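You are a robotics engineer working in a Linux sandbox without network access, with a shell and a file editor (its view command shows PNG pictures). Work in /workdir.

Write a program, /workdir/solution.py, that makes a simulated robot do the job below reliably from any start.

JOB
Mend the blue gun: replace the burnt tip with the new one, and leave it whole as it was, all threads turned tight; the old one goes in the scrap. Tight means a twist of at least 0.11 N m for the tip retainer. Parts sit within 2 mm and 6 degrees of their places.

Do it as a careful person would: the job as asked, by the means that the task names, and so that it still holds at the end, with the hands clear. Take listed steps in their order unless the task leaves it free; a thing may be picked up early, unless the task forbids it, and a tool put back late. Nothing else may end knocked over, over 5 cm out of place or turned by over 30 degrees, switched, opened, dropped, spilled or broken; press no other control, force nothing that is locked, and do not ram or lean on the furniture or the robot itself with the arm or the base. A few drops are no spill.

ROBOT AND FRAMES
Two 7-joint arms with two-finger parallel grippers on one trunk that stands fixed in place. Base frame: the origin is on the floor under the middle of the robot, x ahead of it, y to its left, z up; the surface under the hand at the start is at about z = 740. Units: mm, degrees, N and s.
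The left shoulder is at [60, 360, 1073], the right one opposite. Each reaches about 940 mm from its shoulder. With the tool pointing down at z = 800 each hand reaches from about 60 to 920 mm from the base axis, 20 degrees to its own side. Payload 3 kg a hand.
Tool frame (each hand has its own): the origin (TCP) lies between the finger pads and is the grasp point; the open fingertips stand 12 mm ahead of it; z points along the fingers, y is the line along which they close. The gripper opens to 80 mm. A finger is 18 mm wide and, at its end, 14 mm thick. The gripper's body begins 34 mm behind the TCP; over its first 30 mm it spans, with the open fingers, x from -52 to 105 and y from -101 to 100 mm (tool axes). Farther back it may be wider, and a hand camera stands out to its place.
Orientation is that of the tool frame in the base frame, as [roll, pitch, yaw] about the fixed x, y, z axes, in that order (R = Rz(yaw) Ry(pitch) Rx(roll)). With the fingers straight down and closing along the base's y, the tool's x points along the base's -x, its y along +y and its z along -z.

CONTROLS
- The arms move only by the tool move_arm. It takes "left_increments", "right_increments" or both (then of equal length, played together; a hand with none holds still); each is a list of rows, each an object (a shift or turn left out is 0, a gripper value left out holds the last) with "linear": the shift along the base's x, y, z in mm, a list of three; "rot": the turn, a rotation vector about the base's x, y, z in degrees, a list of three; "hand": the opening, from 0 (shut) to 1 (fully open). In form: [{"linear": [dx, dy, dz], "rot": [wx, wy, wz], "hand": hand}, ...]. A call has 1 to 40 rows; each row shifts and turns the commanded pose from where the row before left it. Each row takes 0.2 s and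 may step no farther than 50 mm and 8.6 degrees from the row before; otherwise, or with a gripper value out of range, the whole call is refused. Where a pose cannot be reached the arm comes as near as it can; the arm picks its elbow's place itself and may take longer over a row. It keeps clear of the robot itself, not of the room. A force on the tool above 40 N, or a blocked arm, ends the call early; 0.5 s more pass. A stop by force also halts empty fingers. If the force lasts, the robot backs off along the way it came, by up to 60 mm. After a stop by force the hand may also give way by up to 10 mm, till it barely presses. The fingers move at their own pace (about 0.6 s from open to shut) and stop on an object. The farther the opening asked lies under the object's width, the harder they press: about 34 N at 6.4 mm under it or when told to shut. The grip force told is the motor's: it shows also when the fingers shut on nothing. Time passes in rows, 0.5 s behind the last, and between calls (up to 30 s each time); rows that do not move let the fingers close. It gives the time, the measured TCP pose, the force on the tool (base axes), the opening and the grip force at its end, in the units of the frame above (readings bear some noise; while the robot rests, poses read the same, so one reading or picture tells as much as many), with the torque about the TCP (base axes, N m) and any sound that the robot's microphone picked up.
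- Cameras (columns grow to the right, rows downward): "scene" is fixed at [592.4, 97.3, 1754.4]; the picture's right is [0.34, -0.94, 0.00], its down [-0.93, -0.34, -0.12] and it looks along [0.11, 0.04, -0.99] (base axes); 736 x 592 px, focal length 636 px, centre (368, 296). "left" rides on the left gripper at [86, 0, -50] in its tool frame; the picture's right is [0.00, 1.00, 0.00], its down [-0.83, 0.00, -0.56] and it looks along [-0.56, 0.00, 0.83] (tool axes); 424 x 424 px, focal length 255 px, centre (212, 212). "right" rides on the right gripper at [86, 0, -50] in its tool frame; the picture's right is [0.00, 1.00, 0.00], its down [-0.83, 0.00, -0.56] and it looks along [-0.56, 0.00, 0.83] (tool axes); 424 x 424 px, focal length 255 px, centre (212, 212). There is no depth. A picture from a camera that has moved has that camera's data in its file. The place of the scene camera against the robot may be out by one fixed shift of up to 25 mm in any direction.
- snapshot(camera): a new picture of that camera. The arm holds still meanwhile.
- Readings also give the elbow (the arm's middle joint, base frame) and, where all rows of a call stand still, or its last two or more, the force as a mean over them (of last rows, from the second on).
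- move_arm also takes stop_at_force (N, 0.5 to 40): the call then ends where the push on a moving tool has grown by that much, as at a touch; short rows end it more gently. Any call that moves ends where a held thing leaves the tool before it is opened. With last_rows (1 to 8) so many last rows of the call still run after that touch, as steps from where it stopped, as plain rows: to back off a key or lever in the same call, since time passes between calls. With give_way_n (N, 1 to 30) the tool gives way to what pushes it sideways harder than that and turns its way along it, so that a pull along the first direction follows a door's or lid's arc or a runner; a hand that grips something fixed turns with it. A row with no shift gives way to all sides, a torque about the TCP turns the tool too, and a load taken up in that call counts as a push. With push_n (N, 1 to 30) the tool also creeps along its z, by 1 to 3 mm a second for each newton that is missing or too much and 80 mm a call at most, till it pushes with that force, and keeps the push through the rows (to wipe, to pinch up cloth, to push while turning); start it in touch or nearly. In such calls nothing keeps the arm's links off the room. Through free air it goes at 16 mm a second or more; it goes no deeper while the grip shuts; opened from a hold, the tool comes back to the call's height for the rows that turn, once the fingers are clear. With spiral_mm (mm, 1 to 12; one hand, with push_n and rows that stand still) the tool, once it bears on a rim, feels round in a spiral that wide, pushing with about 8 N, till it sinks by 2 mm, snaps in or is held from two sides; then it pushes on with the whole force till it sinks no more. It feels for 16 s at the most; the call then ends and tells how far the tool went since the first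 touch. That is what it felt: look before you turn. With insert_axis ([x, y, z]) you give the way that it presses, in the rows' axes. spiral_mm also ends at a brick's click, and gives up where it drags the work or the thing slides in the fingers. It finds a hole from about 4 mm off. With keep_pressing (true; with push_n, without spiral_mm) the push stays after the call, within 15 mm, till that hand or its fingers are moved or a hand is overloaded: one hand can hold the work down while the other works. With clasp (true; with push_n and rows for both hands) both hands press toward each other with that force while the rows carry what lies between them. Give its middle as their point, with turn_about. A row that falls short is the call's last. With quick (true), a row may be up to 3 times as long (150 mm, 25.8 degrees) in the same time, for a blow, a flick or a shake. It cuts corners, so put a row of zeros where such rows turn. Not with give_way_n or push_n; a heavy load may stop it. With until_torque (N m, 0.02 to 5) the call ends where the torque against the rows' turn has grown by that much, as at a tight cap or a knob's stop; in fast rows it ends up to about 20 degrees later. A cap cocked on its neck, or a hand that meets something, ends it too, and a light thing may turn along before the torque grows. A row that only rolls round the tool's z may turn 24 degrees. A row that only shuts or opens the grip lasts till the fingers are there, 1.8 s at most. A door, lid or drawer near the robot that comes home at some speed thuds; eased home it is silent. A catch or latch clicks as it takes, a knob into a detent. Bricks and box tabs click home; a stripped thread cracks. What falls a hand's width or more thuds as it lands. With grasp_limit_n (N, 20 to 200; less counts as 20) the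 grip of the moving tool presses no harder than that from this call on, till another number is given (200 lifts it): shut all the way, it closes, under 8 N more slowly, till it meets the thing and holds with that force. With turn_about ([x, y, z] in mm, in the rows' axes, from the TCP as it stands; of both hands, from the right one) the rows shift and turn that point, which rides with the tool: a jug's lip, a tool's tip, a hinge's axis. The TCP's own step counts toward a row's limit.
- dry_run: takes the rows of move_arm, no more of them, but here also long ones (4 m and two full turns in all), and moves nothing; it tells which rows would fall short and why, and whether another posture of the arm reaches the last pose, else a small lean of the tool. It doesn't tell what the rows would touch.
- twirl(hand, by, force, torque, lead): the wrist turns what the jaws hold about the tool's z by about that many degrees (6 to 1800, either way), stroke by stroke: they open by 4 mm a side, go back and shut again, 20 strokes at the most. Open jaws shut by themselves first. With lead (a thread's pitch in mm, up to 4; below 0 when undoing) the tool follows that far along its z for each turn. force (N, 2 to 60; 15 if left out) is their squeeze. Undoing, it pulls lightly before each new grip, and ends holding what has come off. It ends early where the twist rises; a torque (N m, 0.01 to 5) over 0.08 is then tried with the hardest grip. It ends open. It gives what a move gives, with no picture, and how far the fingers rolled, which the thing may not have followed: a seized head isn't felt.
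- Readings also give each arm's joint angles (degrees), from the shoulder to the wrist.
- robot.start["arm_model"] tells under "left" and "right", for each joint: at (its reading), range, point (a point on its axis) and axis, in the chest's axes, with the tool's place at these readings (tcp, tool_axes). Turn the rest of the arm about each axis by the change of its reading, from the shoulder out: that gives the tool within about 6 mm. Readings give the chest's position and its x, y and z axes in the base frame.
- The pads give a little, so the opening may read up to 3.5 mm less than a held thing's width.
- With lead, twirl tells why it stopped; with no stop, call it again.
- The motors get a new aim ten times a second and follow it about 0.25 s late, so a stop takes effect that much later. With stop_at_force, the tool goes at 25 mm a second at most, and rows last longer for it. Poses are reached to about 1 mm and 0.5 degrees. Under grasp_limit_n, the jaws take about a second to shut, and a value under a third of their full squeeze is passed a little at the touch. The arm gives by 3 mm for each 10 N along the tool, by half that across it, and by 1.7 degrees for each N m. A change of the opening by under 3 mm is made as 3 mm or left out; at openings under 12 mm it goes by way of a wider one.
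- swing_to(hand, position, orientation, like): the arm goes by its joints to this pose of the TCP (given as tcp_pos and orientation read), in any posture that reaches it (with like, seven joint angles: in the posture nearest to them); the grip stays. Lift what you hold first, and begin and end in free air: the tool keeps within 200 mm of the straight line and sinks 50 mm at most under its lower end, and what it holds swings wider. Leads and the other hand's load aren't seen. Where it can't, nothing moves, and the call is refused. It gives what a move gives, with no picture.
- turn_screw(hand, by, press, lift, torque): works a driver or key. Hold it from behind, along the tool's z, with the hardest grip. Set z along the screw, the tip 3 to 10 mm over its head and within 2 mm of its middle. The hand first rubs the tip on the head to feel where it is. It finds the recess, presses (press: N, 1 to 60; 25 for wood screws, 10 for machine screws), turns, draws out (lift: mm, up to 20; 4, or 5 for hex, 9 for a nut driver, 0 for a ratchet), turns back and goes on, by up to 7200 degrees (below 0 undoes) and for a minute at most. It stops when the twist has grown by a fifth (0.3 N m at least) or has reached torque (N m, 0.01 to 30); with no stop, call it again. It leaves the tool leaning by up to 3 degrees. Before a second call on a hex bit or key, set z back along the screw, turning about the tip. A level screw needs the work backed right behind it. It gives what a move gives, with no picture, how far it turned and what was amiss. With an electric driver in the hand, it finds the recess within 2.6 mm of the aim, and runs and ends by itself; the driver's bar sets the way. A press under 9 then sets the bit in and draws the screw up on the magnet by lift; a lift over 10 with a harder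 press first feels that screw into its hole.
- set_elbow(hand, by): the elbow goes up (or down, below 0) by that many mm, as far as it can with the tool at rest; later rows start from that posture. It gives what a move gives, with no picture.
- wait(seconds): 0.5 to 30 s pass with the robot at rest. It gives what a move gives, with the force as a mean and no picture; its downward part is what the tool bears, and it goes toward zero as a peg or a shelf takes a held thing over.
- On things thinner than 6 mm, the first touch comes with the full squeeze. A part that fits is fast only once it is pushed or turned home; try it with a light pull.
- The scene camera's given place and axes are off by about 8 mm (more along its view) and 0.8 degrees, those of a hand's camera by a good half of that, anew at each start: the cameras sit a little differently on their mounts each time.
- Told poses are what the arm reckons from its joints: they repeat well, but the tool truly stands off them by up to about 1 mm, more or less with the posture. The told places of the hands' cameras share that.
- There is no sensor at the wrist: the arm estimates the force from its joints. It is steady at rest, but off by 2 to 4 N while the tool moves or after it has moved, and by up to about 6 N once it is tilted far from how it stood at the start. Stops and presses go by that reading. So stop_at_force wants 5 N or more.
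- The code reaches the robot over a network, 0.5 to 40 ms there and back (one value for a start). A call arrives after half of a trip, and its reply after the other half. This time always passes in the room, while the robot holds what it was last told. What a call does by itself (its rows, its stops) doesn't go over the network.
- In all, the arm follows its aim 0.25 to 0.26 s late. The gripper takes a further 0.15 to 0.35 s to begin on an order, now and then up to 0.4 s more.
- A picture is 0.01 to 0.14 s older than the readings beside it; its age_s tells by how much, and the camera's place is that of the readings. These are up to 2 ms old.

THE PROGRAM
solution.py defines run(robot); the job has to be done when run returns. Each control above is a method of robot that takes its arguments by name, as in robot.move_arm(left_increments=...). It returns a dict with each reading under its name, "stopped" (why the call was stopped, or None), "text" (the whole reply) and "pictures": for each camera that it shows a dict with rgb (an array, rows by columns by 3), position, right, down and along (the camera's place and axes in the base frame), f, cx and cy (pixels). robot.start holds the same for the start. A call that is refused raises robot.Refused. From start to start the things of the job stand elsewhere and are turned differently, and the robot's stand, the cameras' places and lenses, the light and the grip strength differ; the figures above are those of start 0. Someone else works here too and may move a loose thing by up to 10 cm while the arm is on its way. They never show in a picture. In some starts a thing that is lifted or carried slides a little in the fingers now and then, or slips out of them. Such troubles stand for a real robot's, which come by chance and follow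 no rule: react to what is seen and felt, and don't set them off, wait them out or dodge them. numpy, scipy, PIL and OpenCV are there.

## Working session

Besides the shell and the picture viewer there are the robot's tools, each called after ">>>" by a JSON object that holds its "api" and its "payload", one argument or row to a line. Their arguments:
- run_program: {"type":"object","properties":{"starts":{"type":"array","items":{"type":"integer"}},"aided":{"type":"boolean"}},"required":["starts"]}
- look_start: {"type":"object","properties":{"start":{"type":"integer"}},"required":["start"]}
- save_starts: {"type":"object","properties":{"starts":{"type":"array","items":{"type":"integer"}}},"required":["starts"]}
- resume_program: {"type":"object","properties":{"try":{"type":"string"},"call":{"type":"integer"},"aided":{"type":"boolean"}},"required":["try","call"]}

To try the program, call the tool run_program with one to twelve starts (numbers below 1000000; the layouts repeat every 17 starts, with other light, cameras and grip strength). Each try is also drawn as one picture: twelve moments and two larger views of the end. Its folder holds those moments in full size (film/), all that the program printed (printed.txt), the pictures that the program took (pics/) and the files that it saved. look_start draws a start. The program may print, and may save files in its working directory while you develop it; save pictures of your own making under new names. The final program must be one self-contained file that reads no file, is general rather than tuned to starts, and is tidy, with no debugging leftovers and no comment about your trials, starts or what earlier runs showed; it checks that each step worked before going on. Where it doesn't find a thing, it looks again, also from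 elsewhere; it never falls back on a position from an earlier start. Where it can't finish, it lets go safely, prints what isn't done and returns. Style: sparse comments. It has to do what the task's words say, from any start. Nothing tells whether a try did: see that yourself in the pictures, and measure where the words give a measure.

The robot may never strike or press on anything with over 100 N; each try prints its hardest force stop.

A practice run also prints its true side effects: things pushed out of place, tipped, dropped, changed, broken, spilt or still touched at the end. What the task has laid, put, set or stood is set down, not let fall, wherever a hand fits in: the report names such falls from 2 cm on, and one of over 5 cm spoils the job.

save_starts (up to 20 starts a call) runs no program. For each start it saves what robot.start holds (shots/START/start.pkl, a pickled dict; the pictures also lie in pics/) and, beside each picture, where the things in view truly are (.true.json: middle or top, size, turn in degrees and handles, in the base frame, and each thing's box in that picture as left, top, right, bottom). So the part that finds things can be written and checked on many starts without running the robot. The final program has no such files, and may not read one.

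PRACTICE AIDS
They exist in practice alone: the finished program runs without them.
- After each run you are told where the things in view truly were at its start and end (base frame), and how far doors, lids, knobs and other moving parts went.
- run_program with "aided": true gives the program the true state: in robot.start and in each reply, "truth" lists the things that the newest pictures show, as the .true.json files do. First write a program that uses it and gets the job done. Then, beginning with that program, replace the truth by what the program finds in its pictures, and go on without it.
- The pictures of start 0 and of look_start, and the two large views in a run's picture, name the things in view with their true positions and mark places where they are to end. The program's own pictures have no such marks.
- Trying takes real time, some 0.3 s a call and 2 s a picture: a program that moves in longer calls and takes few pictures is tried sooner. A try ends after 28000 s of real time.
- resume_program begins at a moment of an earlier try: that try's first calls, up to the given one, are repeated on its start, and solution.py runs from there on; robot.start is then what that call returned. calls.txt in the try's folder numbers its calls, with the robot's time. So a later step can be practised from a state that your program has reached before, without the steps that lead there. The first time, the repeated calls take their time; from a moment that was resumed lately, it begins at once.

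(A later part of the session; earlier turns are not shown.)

```bash
cd /workdir && sed -n 1,380p src/c_job.py
```

```text
HOVER = 930.0
STUD = 856.0
PLATE = 8.0
TWIST = 0.2
POKES = [[np.zeros(3)]] + [[r * heading(a) for a in angles] for r, angles in (
    (1.6, (0, 180, 60, 240, 120, 300)), (3.1, (0, 180, 30, 210, 150, 330, 90, 270)))]


def block(xs, ys, zs):
    return corners(*(np.linspace(a, b, int((b - a) / 7) + 2) for a, b in (xs, ys, zs)))


def column(foot, radius, top):
    return np.vstack([piece for z in np.linspace(foot[2], top, int((top - foot[2]) / 12) + 2)[1:]
                      for piece in lathe([(-6, radius), (0, radius)], at(foot, z))])


def cheapest(options):
    return min(options, key=lambda option: option[0], default=(np.inf, None))


# The gun's neck, handle, trigger, clamp and hose, along and across its handle, above the bench.
GUN_BODY = [((-10, 60), (-12, 12), (8, 45)), ((60, 205), (-18, 18), (8, 46)), ((70, 125), (-10, 10), (46, 62)),
            ((130, 145), (-23, 23), (8, 53)), ((205, 280), (-11, 11), (0, 40))]
GUN_PLATE = ((-28, 168), (-35, 35), (PLATE - 6, PLATE))


class Job:
    def __init__(self, robot):
        self.robot, self.readings = robot, dict(robot.start)
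        self.hands = [Hand(robot, self.readings, side) for side in ("left", "right")]
        self.nozzle = Part("nozzle", NOZZLE, "copper", 31.9, 46, 818, "gun")
        self.retainer = Part("retainer", RETAINER, "brass", 20.8, 14.5, 847, "gun")
        self.old = Part("burnt tip", TIP, "burnt", 9.2, 33, 848, "gun")
        self.new = Part("new tip", TIP, "copper", 9.2, 28, 848, None)
        self.parts = [self.nozzle, self.retainer, self.old, self.new]
        self.gun = self.handle = self.tray = self.worker = None
        self.rise = 0.0  # how much higher the worker sees the gun than it is taken to be
        self.overview = []

    # The room

    def from_gun(self, points):
        return points @ turn(UP * self.handle).T + at(self.gun, TABLE)

    def gun_shape(self):
        stem = lathe([(30, 10), (62, 10), (62, 16), (90, 16), (90, 8), (116, 8)], at(self.gun, TABLE))
        return [self.from_gun(corners(*box)) for box in GUN_BODY] + stem

    def obstacles(self, apart=()):
        """Points on the gun, the parts, the tray and the leaning sheet behind them."""
        sheet = block((0, 0), (-400, 400), (0, 200))
        sheet[:, 0] = 0.55 * sheet[:, 2] + max(self.tray[0] + 50, self.gun[0] + 200)
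        clouds = [self.from_gun(block(*box)) for box in GUN_BODY + [GUN_PLATE]]
        clouds += [sheet + [0, self.gun[1], TABLE], column(at(self.gun, 790), 17, 835), column(at(self.gun, 835), 8, STUD)]
        clouds += [part.cloud(part.foot, part.axis) for part in self.parts
                   if part not in apart and part.place in ("gun", "bench")]
        return np.vstack(clouds if "tray" in apart else clouds + [self.tray_walls()])

    def tray_walls(self):
        box = block((-47, 47), (-37, 37), (TABLE + 4, TABLE + TRAY[2]))
        return box[(abs(box[:, 0]) > 46) | (abs(box[:, 1]) > 36)] @ turn(UP * self.tray[2]).T + at(self.tray, 0)

    def in_tray(self, points, margin=0):
        return (abs((points - at(self.tray, 0)) @ turn(UP * self.tray[2]))[..., :2] < TRAY[:2] / 2 - margin).all(-1)

    def on_plate(self, points, margin=0):
        local = ((points - self.gun) @ turn(UP * self.handle))[..., :2]
        low, high = np.transpose(GUN_PLATE[:2])
        return ((local > low - margin) & (local < high + margin)).all(-1)

    def ground(self, points):
        return TABLE + PLATE * self.on_plate(points) + 4 * self.in_tray(points)

    def bed(self, part):
        """Rests a loose part on the bench, plate or tray under it, unless it is seen to be on something higher."""
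        middle = part.middle()
        if part.standing():
            height, axis = self.ground(middle) + part.length / 2, part.axis
        else:
            along, radius = part.profile()
            along, level = along - part.length / 2, unit(at(part.axis, 0))
            under = self.ground(middle + along[:, None] * level) + radius
            slopes = np.linspace(-0.5, 0.5, 101)
            heights = (under - slopes[:, None] * along).max(1)
            height, axis = heights.min(), unit(level + UP * slopes[heights.argmin()])
        if middle[2] < height + 6:
            part.lay(at(middle, height), axis)

    def use(self, hand):
        """Makes room for this hand."""
        self.retire(self.hands[hand is self.hands[0]])
        return hand

    def retire(self, hand):
        if not hand.resting:
            self.travel(hand, Pose(hand.shoulder + [380, hand.sign * 130, 10]), None if hand.load else 80)
            hand.resting = True

    def safe_height(self, hand, start, goal):
        hang = max(hand.hang(pose) for pose in between(start, goal, np.inf))
        return self.nozzle.seat + self.nozzle.length + 15 + hang

    def travel(self, hand, goal, opening=None):
        """Up, across above everything on the bench, and down."""
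        now = hand.aim
        safe = self.safe_height(hand, now, goal)
        if flat(goal.p - now.p) > 4 or abs(goal.yaw - now.yaw) + flat(goal.lean - now.lean) > 4:
            if now.p[2] < safe - 3:
                hand.go(now.at_height(safe), 25)
            hand.go(goal.at_height(max(safe, goal.p[2])), 42, opening)
        else:
            hand.go(goal.at_height(max(min(safe, now.p[2]), goal.p[2])), 25, opening)
        if hand.aim.p[2] > goal.p[2] + 1:
            hand.lower(goal)

    def look_from(self, hand, p, yaw):
        self.travel(hand, hand.within_reach(Pose(p, yaw)), 80)
        hand.rows([{}])
        return hand.look()

    def lookouts(self, centre):
        """Views of the bench, from near the centre first."""
        for dx, dy, yaw in ((-70, 0, 0), (0, 0, 70), (0, 0, -70), (-200, 0, 0), (60, 0, 180), (-90, 220, 0),
                            (-90, 420, 0), (-90, -220, 0), (-90, -420, 0)):
            p = at(centre, 1020) + [dx, dy, 0]
            free = [hand for hand in self.hands if not hand.load]
            hand = self.use(min(free, key=lambda h: flat(p - h.shoulder) + 120 * h.resting))
            if not hand.reaches(Pose(p, yaw), -999):
                yaw -= 360 * np.sign(yaw)
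            if hand.reaches(Pose(p, yaw), -999):
                yield self.look_from(hand, p, yaw)

    # Finding things

    def survey(self):
        first = [hand.look(self.robot.start["pictures"][hand.side]) for hand in self.hands]
        ahead = np.mean([hand.aim.p for hand in self.hands], 0) + [150, 0, 0]
        views = itertools.chain(first, self.lookouts(ahead))
        found = next(filter(None, (spot_gun(view, self.nozzle.seat) for view in views)), None)
        if found is None:
            raise Lost("the gun was not found")
        self.gun, self.handle = found
        for hand in sorted(self.hands, key=lambda h: -h.sign * (self.gun[1] - h.aim.p[1])):
            self.overview.append(self.look_from(hand, at(self.gun, 1040) + [-130, hand.sign * 170 - 40, 0], 0))
        for part in self.parts[:3]:
            part.foot = at(self.gun, part.seat)
        self.find_tray(self.gun + [100, 0, 0], self.overview)
        self.find(self.new, self.gun, self.overview)
        self.worker = max(self.hands, key=self.merit)

    def merit(self, hand):
        slack = hand.slack(Pose(at(self.gun, 880)))
        if slack < 15:
            return slack - 100
        return (min(slack, 60) / 100 + hand.reaches(Pose(self.new.foot + UP * self.new.grip))
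                + (self.plan_scrap(hand)[0] < 50))

    def find_tray(self, near, views=()):
        looks = self.lookouts(near)
        score, tray = max((spot_tray(view) for view in views), key=lambda option: option[0], default=(0, None))
        while score < 0.84:
            view = next(looks, None)
            if view is None:
                raise Lost("the scrap tray was not found")
            score, tray = spot_tray(view)
        self.tray = tray

    def single_out(self, view, part):
        """The view without the gun, the parts on it and the nozzle, whose place it also keeps up to date."""
        shapes = [other.shape() for other in self.parts if other is not part and other.place == "gun"]
        view = view.without(sum(shapes, self.gun_shape()), 1)
        if part is self.nozzle or self.nozzle.place != "bench":
            return view
        if view.share("copper", self.nozzle.shape()) < 0.85:
            for _, middle, axis in spot_part(view, self.nozzle):
                if flat(middle - self.nozzle.middle()) < 130:
                    self.nozzle.lay(middle, axis)
        return view.without(self.nozzle.shape(), 4)

    def sightings(self, view, part, near):
        """Where the part seems to be, other known things aside: (doubt, (middle, axis))."""
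        others = [other.middle() for other in self.parts if other is not part and other.place == "bench"]
        others = view.project(others + [at(self.gun, STUD)])
        return [(flat(middle - near) / 1000 - score, (middle, axis)) for score, middle, axis in spot_part(view, part)
                if np.linalg.norm(others - view.project(middle), axis=1).min() > 9]

    def find(self, part, near, views=()):
        """Looks about for a part. What was there from the first, or has let it down before, counts less."""
        best = (0.1, None)
        for view in itertools.chain(views, self.lookouts(near)):
            for doubt, (middle, axis) in self.sightings(self.single_out(view, part), part, near):
                shape = part.shape(middle - axis * part.length / 2, axis)
                was_there = not views and any(first.share(part.colour, shape) > 0.4 for first in self.overview)
                doubt += 0.4 * (was_there + sum(flat(middle - place) < 30 for place in part.doubted))
                best = cheapest([best, (doubt, (middle, axis))])
            if best[0] < -0.55:
                break
        if best[1] is None:
            raise Lost(f"the {part.name} was not found")
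        part.lay(*best[1])

    def trace(self, part):
        """Finds a part that got away: on the gun, in the tray or on the bench."""
        near = part.foot
        if flat(near - self.gun) < 45 and self.seen_on_gun(part):
            return
        if part is self.old and flat(near - self.tray) < 200 and self.seen_in_tray():
            return
        self.find(part, near)

    def locate(self, hand, part):
        """Measures a loose part from two sides. Gives the views."""
        views = []
        for yaw in (-80 * hand.sign, 0, 60 * hand.sign, -140 * hand.sign, -200 * hand.sign):
            if not hand.reaches(Pose(part.middle(), yaw), -999):
                continue
            view = self.single_out(self.look_from(hand, at(part.middle(), HOVER), yaw), part)
            sight = cheapest(self.sightings(view, part, part.middle()))[1]
            if sight is None or flat(sight[0] - part.middle()) > 150:
                continue
            if flat(sight[0] - part.middle()) > 30:
                part.lay(*sight)
                raise Trouble(f"the {part.name} is not where it was")
            views.append(view)
            if len(views) > 1:
                score, foot, axis = rest_fits(views, part, sight[0], bearing(sight[1]) + np.arange(0, 360, 45))[0]
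                if score > 0.62:
                    self.note_rest(part, foot + axis * part.length / 2, axis, views)
                    return views
        part.doubted.append(part.middle())
        part.place = None
        raise Trouble(f"the {part.name} is not seen where it was")

    def note_rest(self, part, middle, axis, views):
        before = part.axis
        part.lay(middle, axis)
        if part is self.retainer and (bore_is_up(views, part) if part.standing() else axis @ before < 0):
            part.lay(middle, -axis)
        self.bed(part)

    def gun_views(self):
        hand = self.use(self.worker)
        return [self.look_from(hand, at(self.gun, HOVER + 5), yaw) for yaw in (-80 * hand.sign, 0)]

    def measure_gun(self):
        for _ in range(3):
            foot, score = fit(self.gun_views(), "copper", self.nozzle.shape, self.gun)
            moved, self.gun, self.rise = flat(foot - self.gun), at(foot, self.nozzle.seat), foot[2] - self.nozzle.seat
            if score > 0.75 and moved < 8:
                for part in self.parts[:3]:
                    part.foot = at(self.gun, part.seat)
                return
        raise Trouble("the nozzle is not seen clearly")

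    def seen_on_gun(self, part):
        """Looks whether the part is on the gun, and notes how high it sits."""
        views, seat = self.gun_views(), at(self.gun, part.seat + self.rise)
        if part is self.retainer:
            nose = lathe([(0, 4), (8, 3)], at(self.gun, self.new.seat + self.new.length - 9 + self.rise))
            if self.new.home and max(view.share("copper", nose) for view in views) < 0.4:
                self.new.put(None, at(self.gun, TABLE))
            views = [view.without(lathe([(-10, 6.5), (10, 6.5), (10, 5), (44, 5)], seat), 0) for view in views]
        score, lift = max((np.sqrt(np.prod([view.match(part.colour, part.shape(seat + UP * lift)) for view in views])), lift)
                          for lift in np.arange(-4, 30, 0.5))
        if score > 0.5:
            part.put("gun", at(self.gun, part.seat + lift))
        else:
            part.put(None, at(self.gun, TABLE))
        return part.place == "gun"

    def seen_in_tray(self):
        hand = self.use(min(self.hands, key=lambda h: flat(self.tray - h.shoulder) + 200 * h.resting))
        for yaw in (0, -80 * hand.sign, 60 * hand.sign):
            view = self.look_from(hand, at(self.tray, HOVER + 20), yaw)
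            score, tray = spot_tray(view)
            self.tray = tray if score > 0.84 else self.tray
            rim = corners((-44, 44), (-34, 34), [TABLE + TRAY[2]]) @ turn(UP * self.tray[2]).T + at(self.tray, 0)
            inside = view.covered([rim], 0) & view.open
            if score > 0.7 and view.area(view.colour["burnt"][inside].sum(), at(self.tray, TABLE)) > 90:
                self.old.put("scrap", at(self.tray, TABLE))
                return True
        self.old.put(None, at(self.tray, TABLE))
        return False

    def check_hold(self, hand):
        """Sees how far the held part has slid in the fingers. Gives the view, with that part masked."""
        part, view, pose = hand.load, hand.look(), hand.pose
        foot, axis = hand.held(pose)
        score, slide = max((view.match(part.colour, part.shape(foot + slide * axis, axis)) - 0.008 * abs(slide), slide)
                           for slide in np.arange(-22, 22.1, 0.5))
        if hand.sure and score > 0.4 and abs(slide) > 2.5:
            hand.base = hand.base + slide * hand.axis
        return view.without(part.shape(*hand.held(pose)), 6 if hand.sure else 40)

    # Taking

    def take(self, part, wanted):
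        """Gets the part into a hand, the wanted one if it reaches. Gives the hand that has it."""
        if part.place == "gun":
            self.take_off(part)
        elif part.place == "bench":
            self.make_room(part, 60)
            points = self.obstacles([part])
            hand = min(self.hands, key=lambda h: min(self.plan_grasp(h, wanted, part, points)[0],
                                                     999 - h.slack(Pose(part.foot))))
            self.pick_up(self.use(hand), wanted, part)
        return self.use(next(hand for hand in self.hands if hand.load is part))

    def make_room(self, part, distance):
        nozzle = self.nozzle
        if part is not nozzle and nozzle.place == "bench" and flat(nozzle.middle() - part.middle()) < distance:
            self.set_aside(nozzle)

    def lower_round(self, hand, pose, leeway):
        """Brings the open fingers down round a part; tells whether they got there."""
        if hand.feel(pose, 9, 5) and hand.pose.p[2] > pose.p[2] + 2.5:
            hand.go(hand.aim.moved(UP * 3))
            hand.feel(pose, 12, 2)
        return hand.pose.p[2] < pose.p[2] + leeway

    def grip_on_gun(self, part):
        hand, pose = self.use(self.worker), Pose(part.foot + UP * part.grip)
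        above = pose.at_height(max(912, part.foot[2] + part.length + 18))
        self.travel(hand, above, part.width + 20)
        hand.settle(above)
        if not (self.lower_round(hand, pose, 2.5) and hand.shut_on(part)):
            part.put(None, at(self.gun, TABLE))
            raise Trouble(f"the fingers missed the {part.name}")
        return hand

    def take_off(self, part):
        hand = self.grip_on_gun(part)
        part.home = False
        if part is self.retainer:
            self.unscrew(hand)
        start = hand.aim
        top = STUD if part.outline is TIP else self.old.seat + self.old.length
        clear = start.at_height(top + 6 + hand.hang(start))
        hand.go(start.moved(UP * 26), 2.5)
        if hand.pose.p[2] < start.p[2] + 20 or (clear.p[2] > hand.aim.p[2] and hand.feel(clear, 15, 4)):
            hand.open(part.width + 20)
            part.put(None, at(self.gun, TABLE))
            raise Trouble(f"the {part.name} does not come off")
        part.place = "hand"

    def unscrew(self, hand):
        part, hand.load = hand.load, None
        for _ in range(5):
            stopped = hand.twirl(by=-1400, force=34, lead=-1.0, torque=0.8)[1]
            if "come off" in stopped and abs(hand.opening - part.width) < 1.8:
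                hand.load = part
                return
        part.put(None, at(self.gun, TABLE))
        raise Trouble("the retainer does not come off")

    def fit_for_use(self, part, pitch, sure):
        """Whether a hold lets the hand take the part to where it belongs."""
        return part is self.old or (sure and abs(pitch) < (32 if part is self.retainer else 50))

    def lies_flat(self, part):
        return part is not self.retainer and abs(part.axis[2]) < 0.1

    def grasps(self, part, wanted):
        """Ways to take a loose part, those that leave the least to do first: (cost, point, yaw, pitch, square)."""
        if part.standing():
            low = part.middle()[2] - part.length / 2
            points = [(higher, at(part.foot, low + part.grip - 4 + higher)) for higher in (0, 7)]
            yaws = [(yaw, 0) for yaw in range(-210, 211, 15)]
        else:
            points = [(40 * abs(shift), part.foot + part.axis * (part.grip - 4 + shift * part.length))
                      for shift in (0, -0.2, 0.15)]
            yaws = [(bearing(part.axis) + skew + half, abs(skew))
                    for skew in (0, 25, -25, 50, -50, 88) for half in range(-360, 361, 180)]
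        options = []
        for (yaw, skew), pitch in itertools.product(yaws, (0, 15, -15, 30, 45)):
            upright = upright_pitch(part.axis @ pitched(UP, yaw, pitch).R)
            if wanted and not skew and self.fit_for_use(part, upright, part.standing() or self.lies_flat(part)):
```

```bash
cd /workdir && sed -n 380,740p src/c_job.py
```

```text
            if wanted and not skew and self.fit_for_use(part, upright, part.standing() or self.lies_flat(part)):
                to_do = 0
            else:
                to_do = 45 + 30 * abs(part.landing(upright)[0]) + (20 + skew / 10) * (skew > 0)
            cost = to_do + (1.0 if part.standing() else 0.3) * abs(pitch) + abs(yaw) / 30
            options += [(cost + off, point, yaw, pitch, not skew) for off, point in points]
        yield from sorted(options, key=lambda option: option[0])

        # In a tight place: any hold, also off to one side, so that a closing finger rakes the part out.
        places = [(0.5, 0)] if part.standing() else [(0.5, 0), (0.28, 5), (0.72, 5), (0.1, 10), (0.9, 10)]
        rakes = np.linspace(-1, 1, 5) * (37 - part.radius)
        yield from sorted(((150 + off + abs(rake) / 2 + abs(pitch) / 5 + abs(yaw) / 30,
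                            part.foot + part.axis * part.length * along + rake * heading(yaw + 90), yaw, pitch, False)
                           for (along, off), rake, yaw, pitch in itertools.product(
                               places, rakes, range(-210, 211, 15), (0, 15, -20, 30, 50))), key=lambda option: option[0])

    def plan_grasp(self, hand, wanted, part, points, most=np.inf):
        """The handiest way to take a loose part from above: (cost, (pose, opening, square))."""
        own = part.cloud(part.foot, part.axis)
        points = points[np.linalg.norm((points - part.middle())[:, :2], axis=1) < 320]
        best = (most, None)
        for plain, point, yaw, pitch, square in self.grasps(part, hand is wanted):
            if plain > best[0]:
                break
            pose = pitched(point, yaw, pitch)
            pose = pose.moved(-4 * pose.R[:, 2])
            if not hand.reaches(pose, 5):
                continue
            between_pads = own[abs((own - point) @ heading(yaw)) < 7, 2]
            for opening in np.unique(np.minimum(part.width + np.array((9, 16) if square else (16, 32, 80)), 80)):
                under = pose.carry(corners((-9, 9), np.linspace(-1, 1, 7) * (opening / 2 + 15), [11]))
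                floor = max(between_pads.min(), self.ground(under).max()) + 1.2
                grasp = pose.at_height(max(pose.p[2], floor + lowest(pose, opening)))
                shallow = max(floor + 2 - between_pads.mean(), 0)
                inner = clearance(grasp, opening, own)
                if shallow > part.width / 2 or inner < 1.5 or any(grasp.like(bad) for bad in part.barred):
                    continue
                outer = hand.gap(grasp, opening, points)
                if outer > 0.5 and all(clearance(grasp, w, points) > 0.5 for w in np.arange(part.width, opening, 24)):
                    cost = plain + 10 * shallow + 2 * max(6.5 - inner, 0) + 2 * max(12 - outer, 0) + 4 * max(4 - outer, 0)
                    best = cheapest([best, (cost, (grasp, opening, square))])
        return best

    def surroundings(self, views, part):
        """The known obstacles, and whatever else is seen to lie near the part."""
        points, taken, _ = clutter(views, part.middle(), 120, part.shape())
        loose = points[taken & ~self.on_plate(points, 14) & ~self.in_tray(points, -8)]
        return np.vstack([self.obstacles([part]), loose + UP * 8, loose + UP * 22])

    def pick_up(self, hand, wanted, part):
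        points = self.surroundings(self.locate(hand, part), part)
        for _ in range(8):
            plan = self.plan_grasp(hand, wanted, part, points)[1] or self.plan_grasp(hand, wanted, part, self.obstacles([part]))[1]
            if plan is None:
                break
            pose, opening, square = plan
            part.barred.append(pose)
            if hand.can_follow(pose.at_height(HOVER), pose):
                return self.close_on(hand, part, pose, opening, square)
        part.barred = []
        self.make_room(part, 130)
        raise Trouble(f"the {part.name} could not be reached")

    def close_on(self, hand, part, pose, opening, square):
        above = pose.at_height(np.vstack(part.shape())[:, 2].max() + 14 + lowest(pose, opening))
        self.travel(hand, above, opening)
        hand.settle(above)
        view = self.single_out(hand.look(), part)
        if view.shows(part.cloud(part.foot, part.axis)).mean() > 0.6 and len(part.barred) < 4:
            shift, score = fit([view], part.colour, lambda x: part.shape(part.foot + at(x, 0), part.axis), [0, 0])
            if score < 0.4 or flat(shift) > 6:
                raise Trouble(f"the {part.name} is not where it was")
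        if not (self.lower_round(hand, pose, 7) and hand.shut_on(part, square)):
            raise Trouble(f"the fingers missed the {part.name}")
        hand.sure &= part.standing() or self.lies_flat(part)
        if hand.feel(hand.aim.moved(UP * 12), 14, 3):
            hand.open(opening)
            raise Trouble(f"the {part.name} is caught on something")
        part.place, part.barred = "hand", []

    # Putting down

    def free_spots(self, part, taker, extra):
        """Bare places for a part, the handiest first, clear of the bench's edge and of all that is still to be fetched."""
        points, taken, seen = clutter(self.overview, self.gun, 320)
        for view in extra:
            _, now_taken, now_seen = clutter([view], self.gun, 320)
            taken = np.where(now_seen, now_taken, taken)
        side = int(round(np.sqrt(len(points))))
        room = 4 * cv2.distanceTransform((seen & ~taken).reshape(side, side).astype(np.uint8), cv2.DIST_L2, 5).ravel()
        points, room = points[room > 36], room[room > 36]
        far = np.linalg.norm((points - taker.shoulder)[:, :2], axis=1)
        cost = np.linalg.norm(points - at(self.gun, TABLE), axis=1) + 4 * np.maximum(58 - room, 0)
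        edge = points[:, 0] - points[:, 0].min(initial=999)
        cost += 2 * np.maximum(100 - edge, 0) + np.maximum(160 - edge, 0) + 3 * np.maximum(far - 710, 0)
        for other in self.parts:
            if other is not part and other.place == "bench":
                apart = 150 if self.nozzle in (part, other) else 80
                cost += 8 * np.maximum(apart - np.linalg.norm(points - at(other.middle(), TABLE), axis=1), 0)
        spots = []
        for point in points[np.argsort(cost)]:
            if all(flat(point - spot) > 20 for spot in spots) and len(spots) < 40:
                spots.append(point)
        return spots

    def plan_park(self, hand, taker, extra):
        """A pose that rests the held part on the bench, handy for the hand that takes it next, and its axis there."""
        part, points, laid = hand.load, self.obstacles([hand.load]), copy.copy(hand.load)
        quarters, pitch = part.landing(hand.pitch)
        best = (np.inf, None)
        for rank, spot in enumerate(self.free_spots(part, taker, extra)):
            for yaw in (0, 30, -30, 60, -60, 90, -90, 120, -120, 150, -150, 180, -180):
                pose = pitched(np.zeros(3), yaw, pitch)
                pose = pose.to(at(spot - pose.carry(hand.base + hand.axis * part.length / 2), TABLE + hand.hang(pose)))
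                cost = 3 * rank + abs(yaw) / 30
                if (cost < best[0] and hand.reaches(pose, 15) and hand.gap(pose, hand.opening + 20, points) > 15
                        and not any(pose.like(bad) for bad in part.barred)):
                    axis = pitched(spot, yaw, hand.pitch - 90 * quarters).R @ hand.axis
                    laid.lay(spot, axis)
                    self.bed(laid)
                    cost += self.plan_grasp(taker, taker, laid, points, 140)[0]
                    best = cheapest([best, (cost, (pose, laid.foot, laid.axis))])
        if best[1] is None:
            raise Trouble(f"there is no free place for the {part.name}")
        return best[1]

    def park(self, hand, taker=None):
        part, extra = hand.load, []
        for _ in range(4):
            pose, foot, axis = self.plan_park(hand, taker or hand, extra)
            self.travel(hand, pose.at_height(max(self.safe_height(hand, pose, pose), pose.p[2] + 165)))
            part.barred.append(pose)
            extra.append(self.check_hold(hand))
            if clutter(extra[-1:], foot + axis * part.length / 2, 24)[1].sum() < 8:
                break
        pose = pose.at_height(TABLE + hand.hang(pose))
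        hand.lower(pose.moved(UP * 18))
        hand.settle(pose.moved(UP * 18))
        hand.feel(pose.moved(-UP * 12), 6, 1.5)
        if hand.pose.p[2] > pose.p[2] + 3:
            hand.feel(pose.moved(-UP * 12), 8, 1.5)
        hand.open(hand.opening + 20)
        part.put("bench", foot, axis)
        part.barred = []
        hand.go(hand.aim.moved(UP * 50), 15)

    def plan_scrap(self, hand):
        """The plainest pose that brings the burnt tip to the tray's floor, leaning out if need be: (cost, pose)."""
        held = hand.load is self.old
        tip = np.vstack(self.old.shape(*((hand.base, hand.axis) if held else (UP * self.old.grip, -UP))))
        opening = 12 + (hand.opening if held else self.old.width)
        points = self.obstacles([part for part in self.parts if part.place == "gun"] + ["tray"])
        walls = self.tray_walls()
        out = bearing(at(self.tray, 0) - hand.shoulder)
        best = (np.inf, None)
        for high, lean, swing, roll in itertools.product((0, 4, 8, 14), range(0, 36, 5), (0, -20, 20),
                                                         range(-180, 100, 15)):
            plain = 5 * high + 0.6 * lean + abs(swing) / 10 + abs(roll) / 40
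            if plain > best[0] or (swing and not lean):
                continue
            pose = Pose(np.zeros(3), out + hand.sign * roll, -lean * heading(out + swing + 90))
            shape = pose.carry(tip)
            low = shape[shape[:, 2] < shape[:, 2].min() + 8].mean(0)
            height = TABLE + 4 + high - shape[:, 2].min()
            if height - lowest(pose, opening) < TABLE + 4:
                continue
            for far, aside in itertools.product((6, 0, -7, -14), (0, -10, 10)):
                pose = pose.to(at(self.tray - low + heading(out) * far + heading(out + 90) * aside, height))
                cost = plain + (6 - far) / 3 + abs(aside) / 5
                if cost < best[0] and hand.reaches(pose, 9) and self.in_tray(pose.carry(tip), 4).all():
                    inside = clearance(pose, opening, walls)
                    outside = clearance(pose, opening, points) if inside > 4 else 0
                    cost += 2 * max(9 - inside, 0) + 2 * max(16 - outside, 0)
                    if outside > 8:
                        best = cheapest([best, (cost, pose)])
        return best

    def scrap(self, hand, pose):
        self.travel(hand, pose.at_height(self.safe_height(hand, pose, pose)))
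        score, tray = spot_tray(self.check_hold(hand))
        if score < 0.8:
            self.find_tray(self.tray)
            raise Trouble("the scrap tray is not seen where it was")
        moved, self.tray = flat(tray - self.tray), tray
        pose = self.plan_scrap(hand)[1]
        if moved > 8 or pose is None:
            raise Trouble("the scrap tray has moved")
        self.travel(hand, pose.moved(UP * 20))
        if hand.feel(pose, 6, 2) and hand.pose.p[2] > pose.p[2] + 12 and hand.feel(pose, 8, 2):
            raise Trouble("the fingers met something above the tray's floor")
        hand.open(hand.opening + 12)
        if not self.seen_in_tray():
            raise Trouble("the burnt tip is not seen in the tray")

    # Building up

    def gun_pose(self, hand):
        """A way to turn the hand at the gun so that its load is upright."""
        if abs(hand.pitch) < 8:
            return pitched(self.gun, 0, hand.pitch)
        out, points = bearing(self.gun - hand.shoulder), self.obstacles([hand.load])
        for swing in (0, 20, -20):
            pose = pitched(self.gun, out + hand.sign * (swing - 180 * (hand.pitch > 0)), hand.pitch)
            pose = pose.to(at(self.gun, hand.load.seat) - pose.R @ hand.base)
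            above = pose.at_height(self.safe_height(hand, hand.aim, pose))
            if hand.aim.p[2] < above.p[2] - 3:
                hand.go(hand.aim.at_height(above.p[2]), 25)
            if hand.gap(pose, 80, points) > 4 and hand.can_follow(above, pose):
                return pose
        self.park(hand)
        raise Trouble("the gun cannot be reached with that hold")

    def set_on(self, hand, rest, leeway):
        """Lowers the held part along the gun's axis till its foot rests at about that height, and lets go."""
        part, pose = hand.load, self.gun_pose(hand)
        top = STUD if part is self.new else self.new.seat + self.new.length

        def foot_at(z, aside=0):
            return pose.to(at(self.gun, z) + aside - pose.R @ hand.base)

        for pokes in POKES:
            self.travel(hand, foot_at(top + 25, 30 * pose.R[:, 1] * hand.sign))
            self.check_hold(hand)
            if -hand.base @ hand.axis > part.length + 1:
                break
            hand.lower(foot_at(top + 16))
            clear = top + 5
            for aside in pokes:
                hand.lower(foot_at(clear, aside))
                hand.settle(foot_at(clear, aside))
                if clear < rest + 20 or not hand.feel(foot_at(rest + 10, aside), 8, 3):
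                    hand.feel(foot_at(rest - 6, aside), 6, 1.5)
                foot = hand.held(hand.pose)[0][2]
                if foot < rest + leeway:
                    hand.open(part.width + 20)
                    part.put("gun", at(self.gun, foot))
                    return
                clear = foot + 3
                hand.go(foot_at(clear, aside))
            hand.go(foot_at(top + 25, aside), 5)
        self.park(hand)
        raise Trouble(f"the {part.name} does not go on")

    def mount(self, part, rest, leeway):
        """Brings the part nearer to resting on the gun; tells whether it is there."""
        if part.place != "gun":
            hand = self.take(part, self.worker)
            if hand is not self.worker or not self.fit_for_use(part, hand.pitch, hand.sure):
                self.park(hand, self.worker)
                return False
            self.set_on(hand, rest, leeway)
            if not self.seen_on_gun(part):
                raise Trouble(f"the {part.name} is not on the gun")
        return True

    def seat_tip(self, part):
        if self.mount(part, part.seat, 2.5):
            if part.foot[2] > part.seat + 3:
                self.take_off(part)
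                raise Trouble("the new tip is not seated")
            part.home = True

    def screw_on(self, part):
        if not self.mount(part, part.seat + 3, 8.5) or not self.new.home:
            return
        part.foot = at(self.gun, part.seat + 3)
        hand = self.grip_on_gun(part)
        hand.load = None
        turned = stops = 0
        while turned < 3000 and stops < 4:
            rolled, stopped = hand.twirl(by=90 if stops else 1400, force=25, lead=1.0, torque=TWIST)
            turned += abs(rolled)
            stops += bool(stopped) or abs(rolled) < 45
            if "rose" in stopped and stops > 1 and abs(rolled) < 40 and turned > 600:
                hand.open(part.width + 20)
                part.home = self.seen_on_gun(part) and part.foot[2] < part.seat + 2.5
                break
        if not part.home:
            if part.place == "gun":
                self.take_off(part)
            raise Trouble("the retainer does not tighten")

    def click_on(self, part):
        if not self.mount(part, part.seat + 10, 4):
            return
        hand = self.grip_on_gun(part)
        for _ in range(3):
            reply = hand.rows([{}] * 12, push_n=30)
            if "snap" in reply["text"] or hand.held(hand.pose)[0][2] < part.seat + 0.5:
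                break
        hand.open(part.width + 20)
        part.home = self.seen_on_gun(part) and part.foot[2] < part.seat + 2
        if not part.home:
            raise Trouble("the nozzle is not home")

    # The job

    def set_aside(self, part):
        self.park(self.take(part, self.worker), self.worker)

    def discard(self, part):
        wanted = min(self.hands, key=lambda h: min(self.plan_scrap(h)[0], 200) + 40 * (h is not self.worker))
        hand = self.take(part, wanted)
        pose = self.plan_scrap(hand)[1] if hand is wanted else None
        if pose is None:
            self.park(hand, wanted)
        else:
            self.scrap(hand, pose)

    def to_do(self):
        """What is left of the job, from how things stand: (words, step, part)."""
        steps = [(f"find the {part.name}", self.trace, part) for part in self.parts if part.place is None]
        if not self.new.home:
            steps += [(f"set the {part.name} aside", self.set_aside, part)
                      for part in (self.nozzle, self.retainer) if part.place != "bench"]
        if self.old.place != "scrap":
            steps.append(("put the burnt tip in the scrap", self.discard, self.old))
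        return steps + [step for step in (("seat the new tip", self.seat_tip, self.new),
                                          ("screw the retainer tight", self.screw_on, self.retainer),
                                          ("click the nozzle on", self.click_on, self.nozzle)) if not step[2].home]

    def work(self):
        """Does the next step till none is left; one that fails is begun afresh from what is seen."""
        tries = dict.fromkeys(self.parts, 0)
        while steps := self.to_do():
            _, step, part = steps[0]
            tries[part] += 1
            if tries[part] > 30:
                raise Trouble(f"the {part.name} could not be brought to its place")
            try:
                step(part)
            except Lost:
                raise
            except Trouble as trouble:
                print(f"Trying again: {trouble}.")

    def run(self):
        try:
            self.survey()
            self.measure_gun()
            self.work()
            print("The gun is mended.")
        except (Trouble, self.robot.Refused) as trouble:
            print(f"Stopping: {trouble}. Not done: " + ", ".join(step[0] for step in self.to_do()) + ".")
        self.leave()

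    def leave(self):
        for hand in self.hands:
            for action in ((self.park,) if hand.load else ()) + (self.retire,):
                try:
                    action(hand)
                except (Trouble, self.robot.Refused) as trouble:
                    print(f"While clearing the hands: {trouble}.")


def run(robot):
    Job(robot).run()
```

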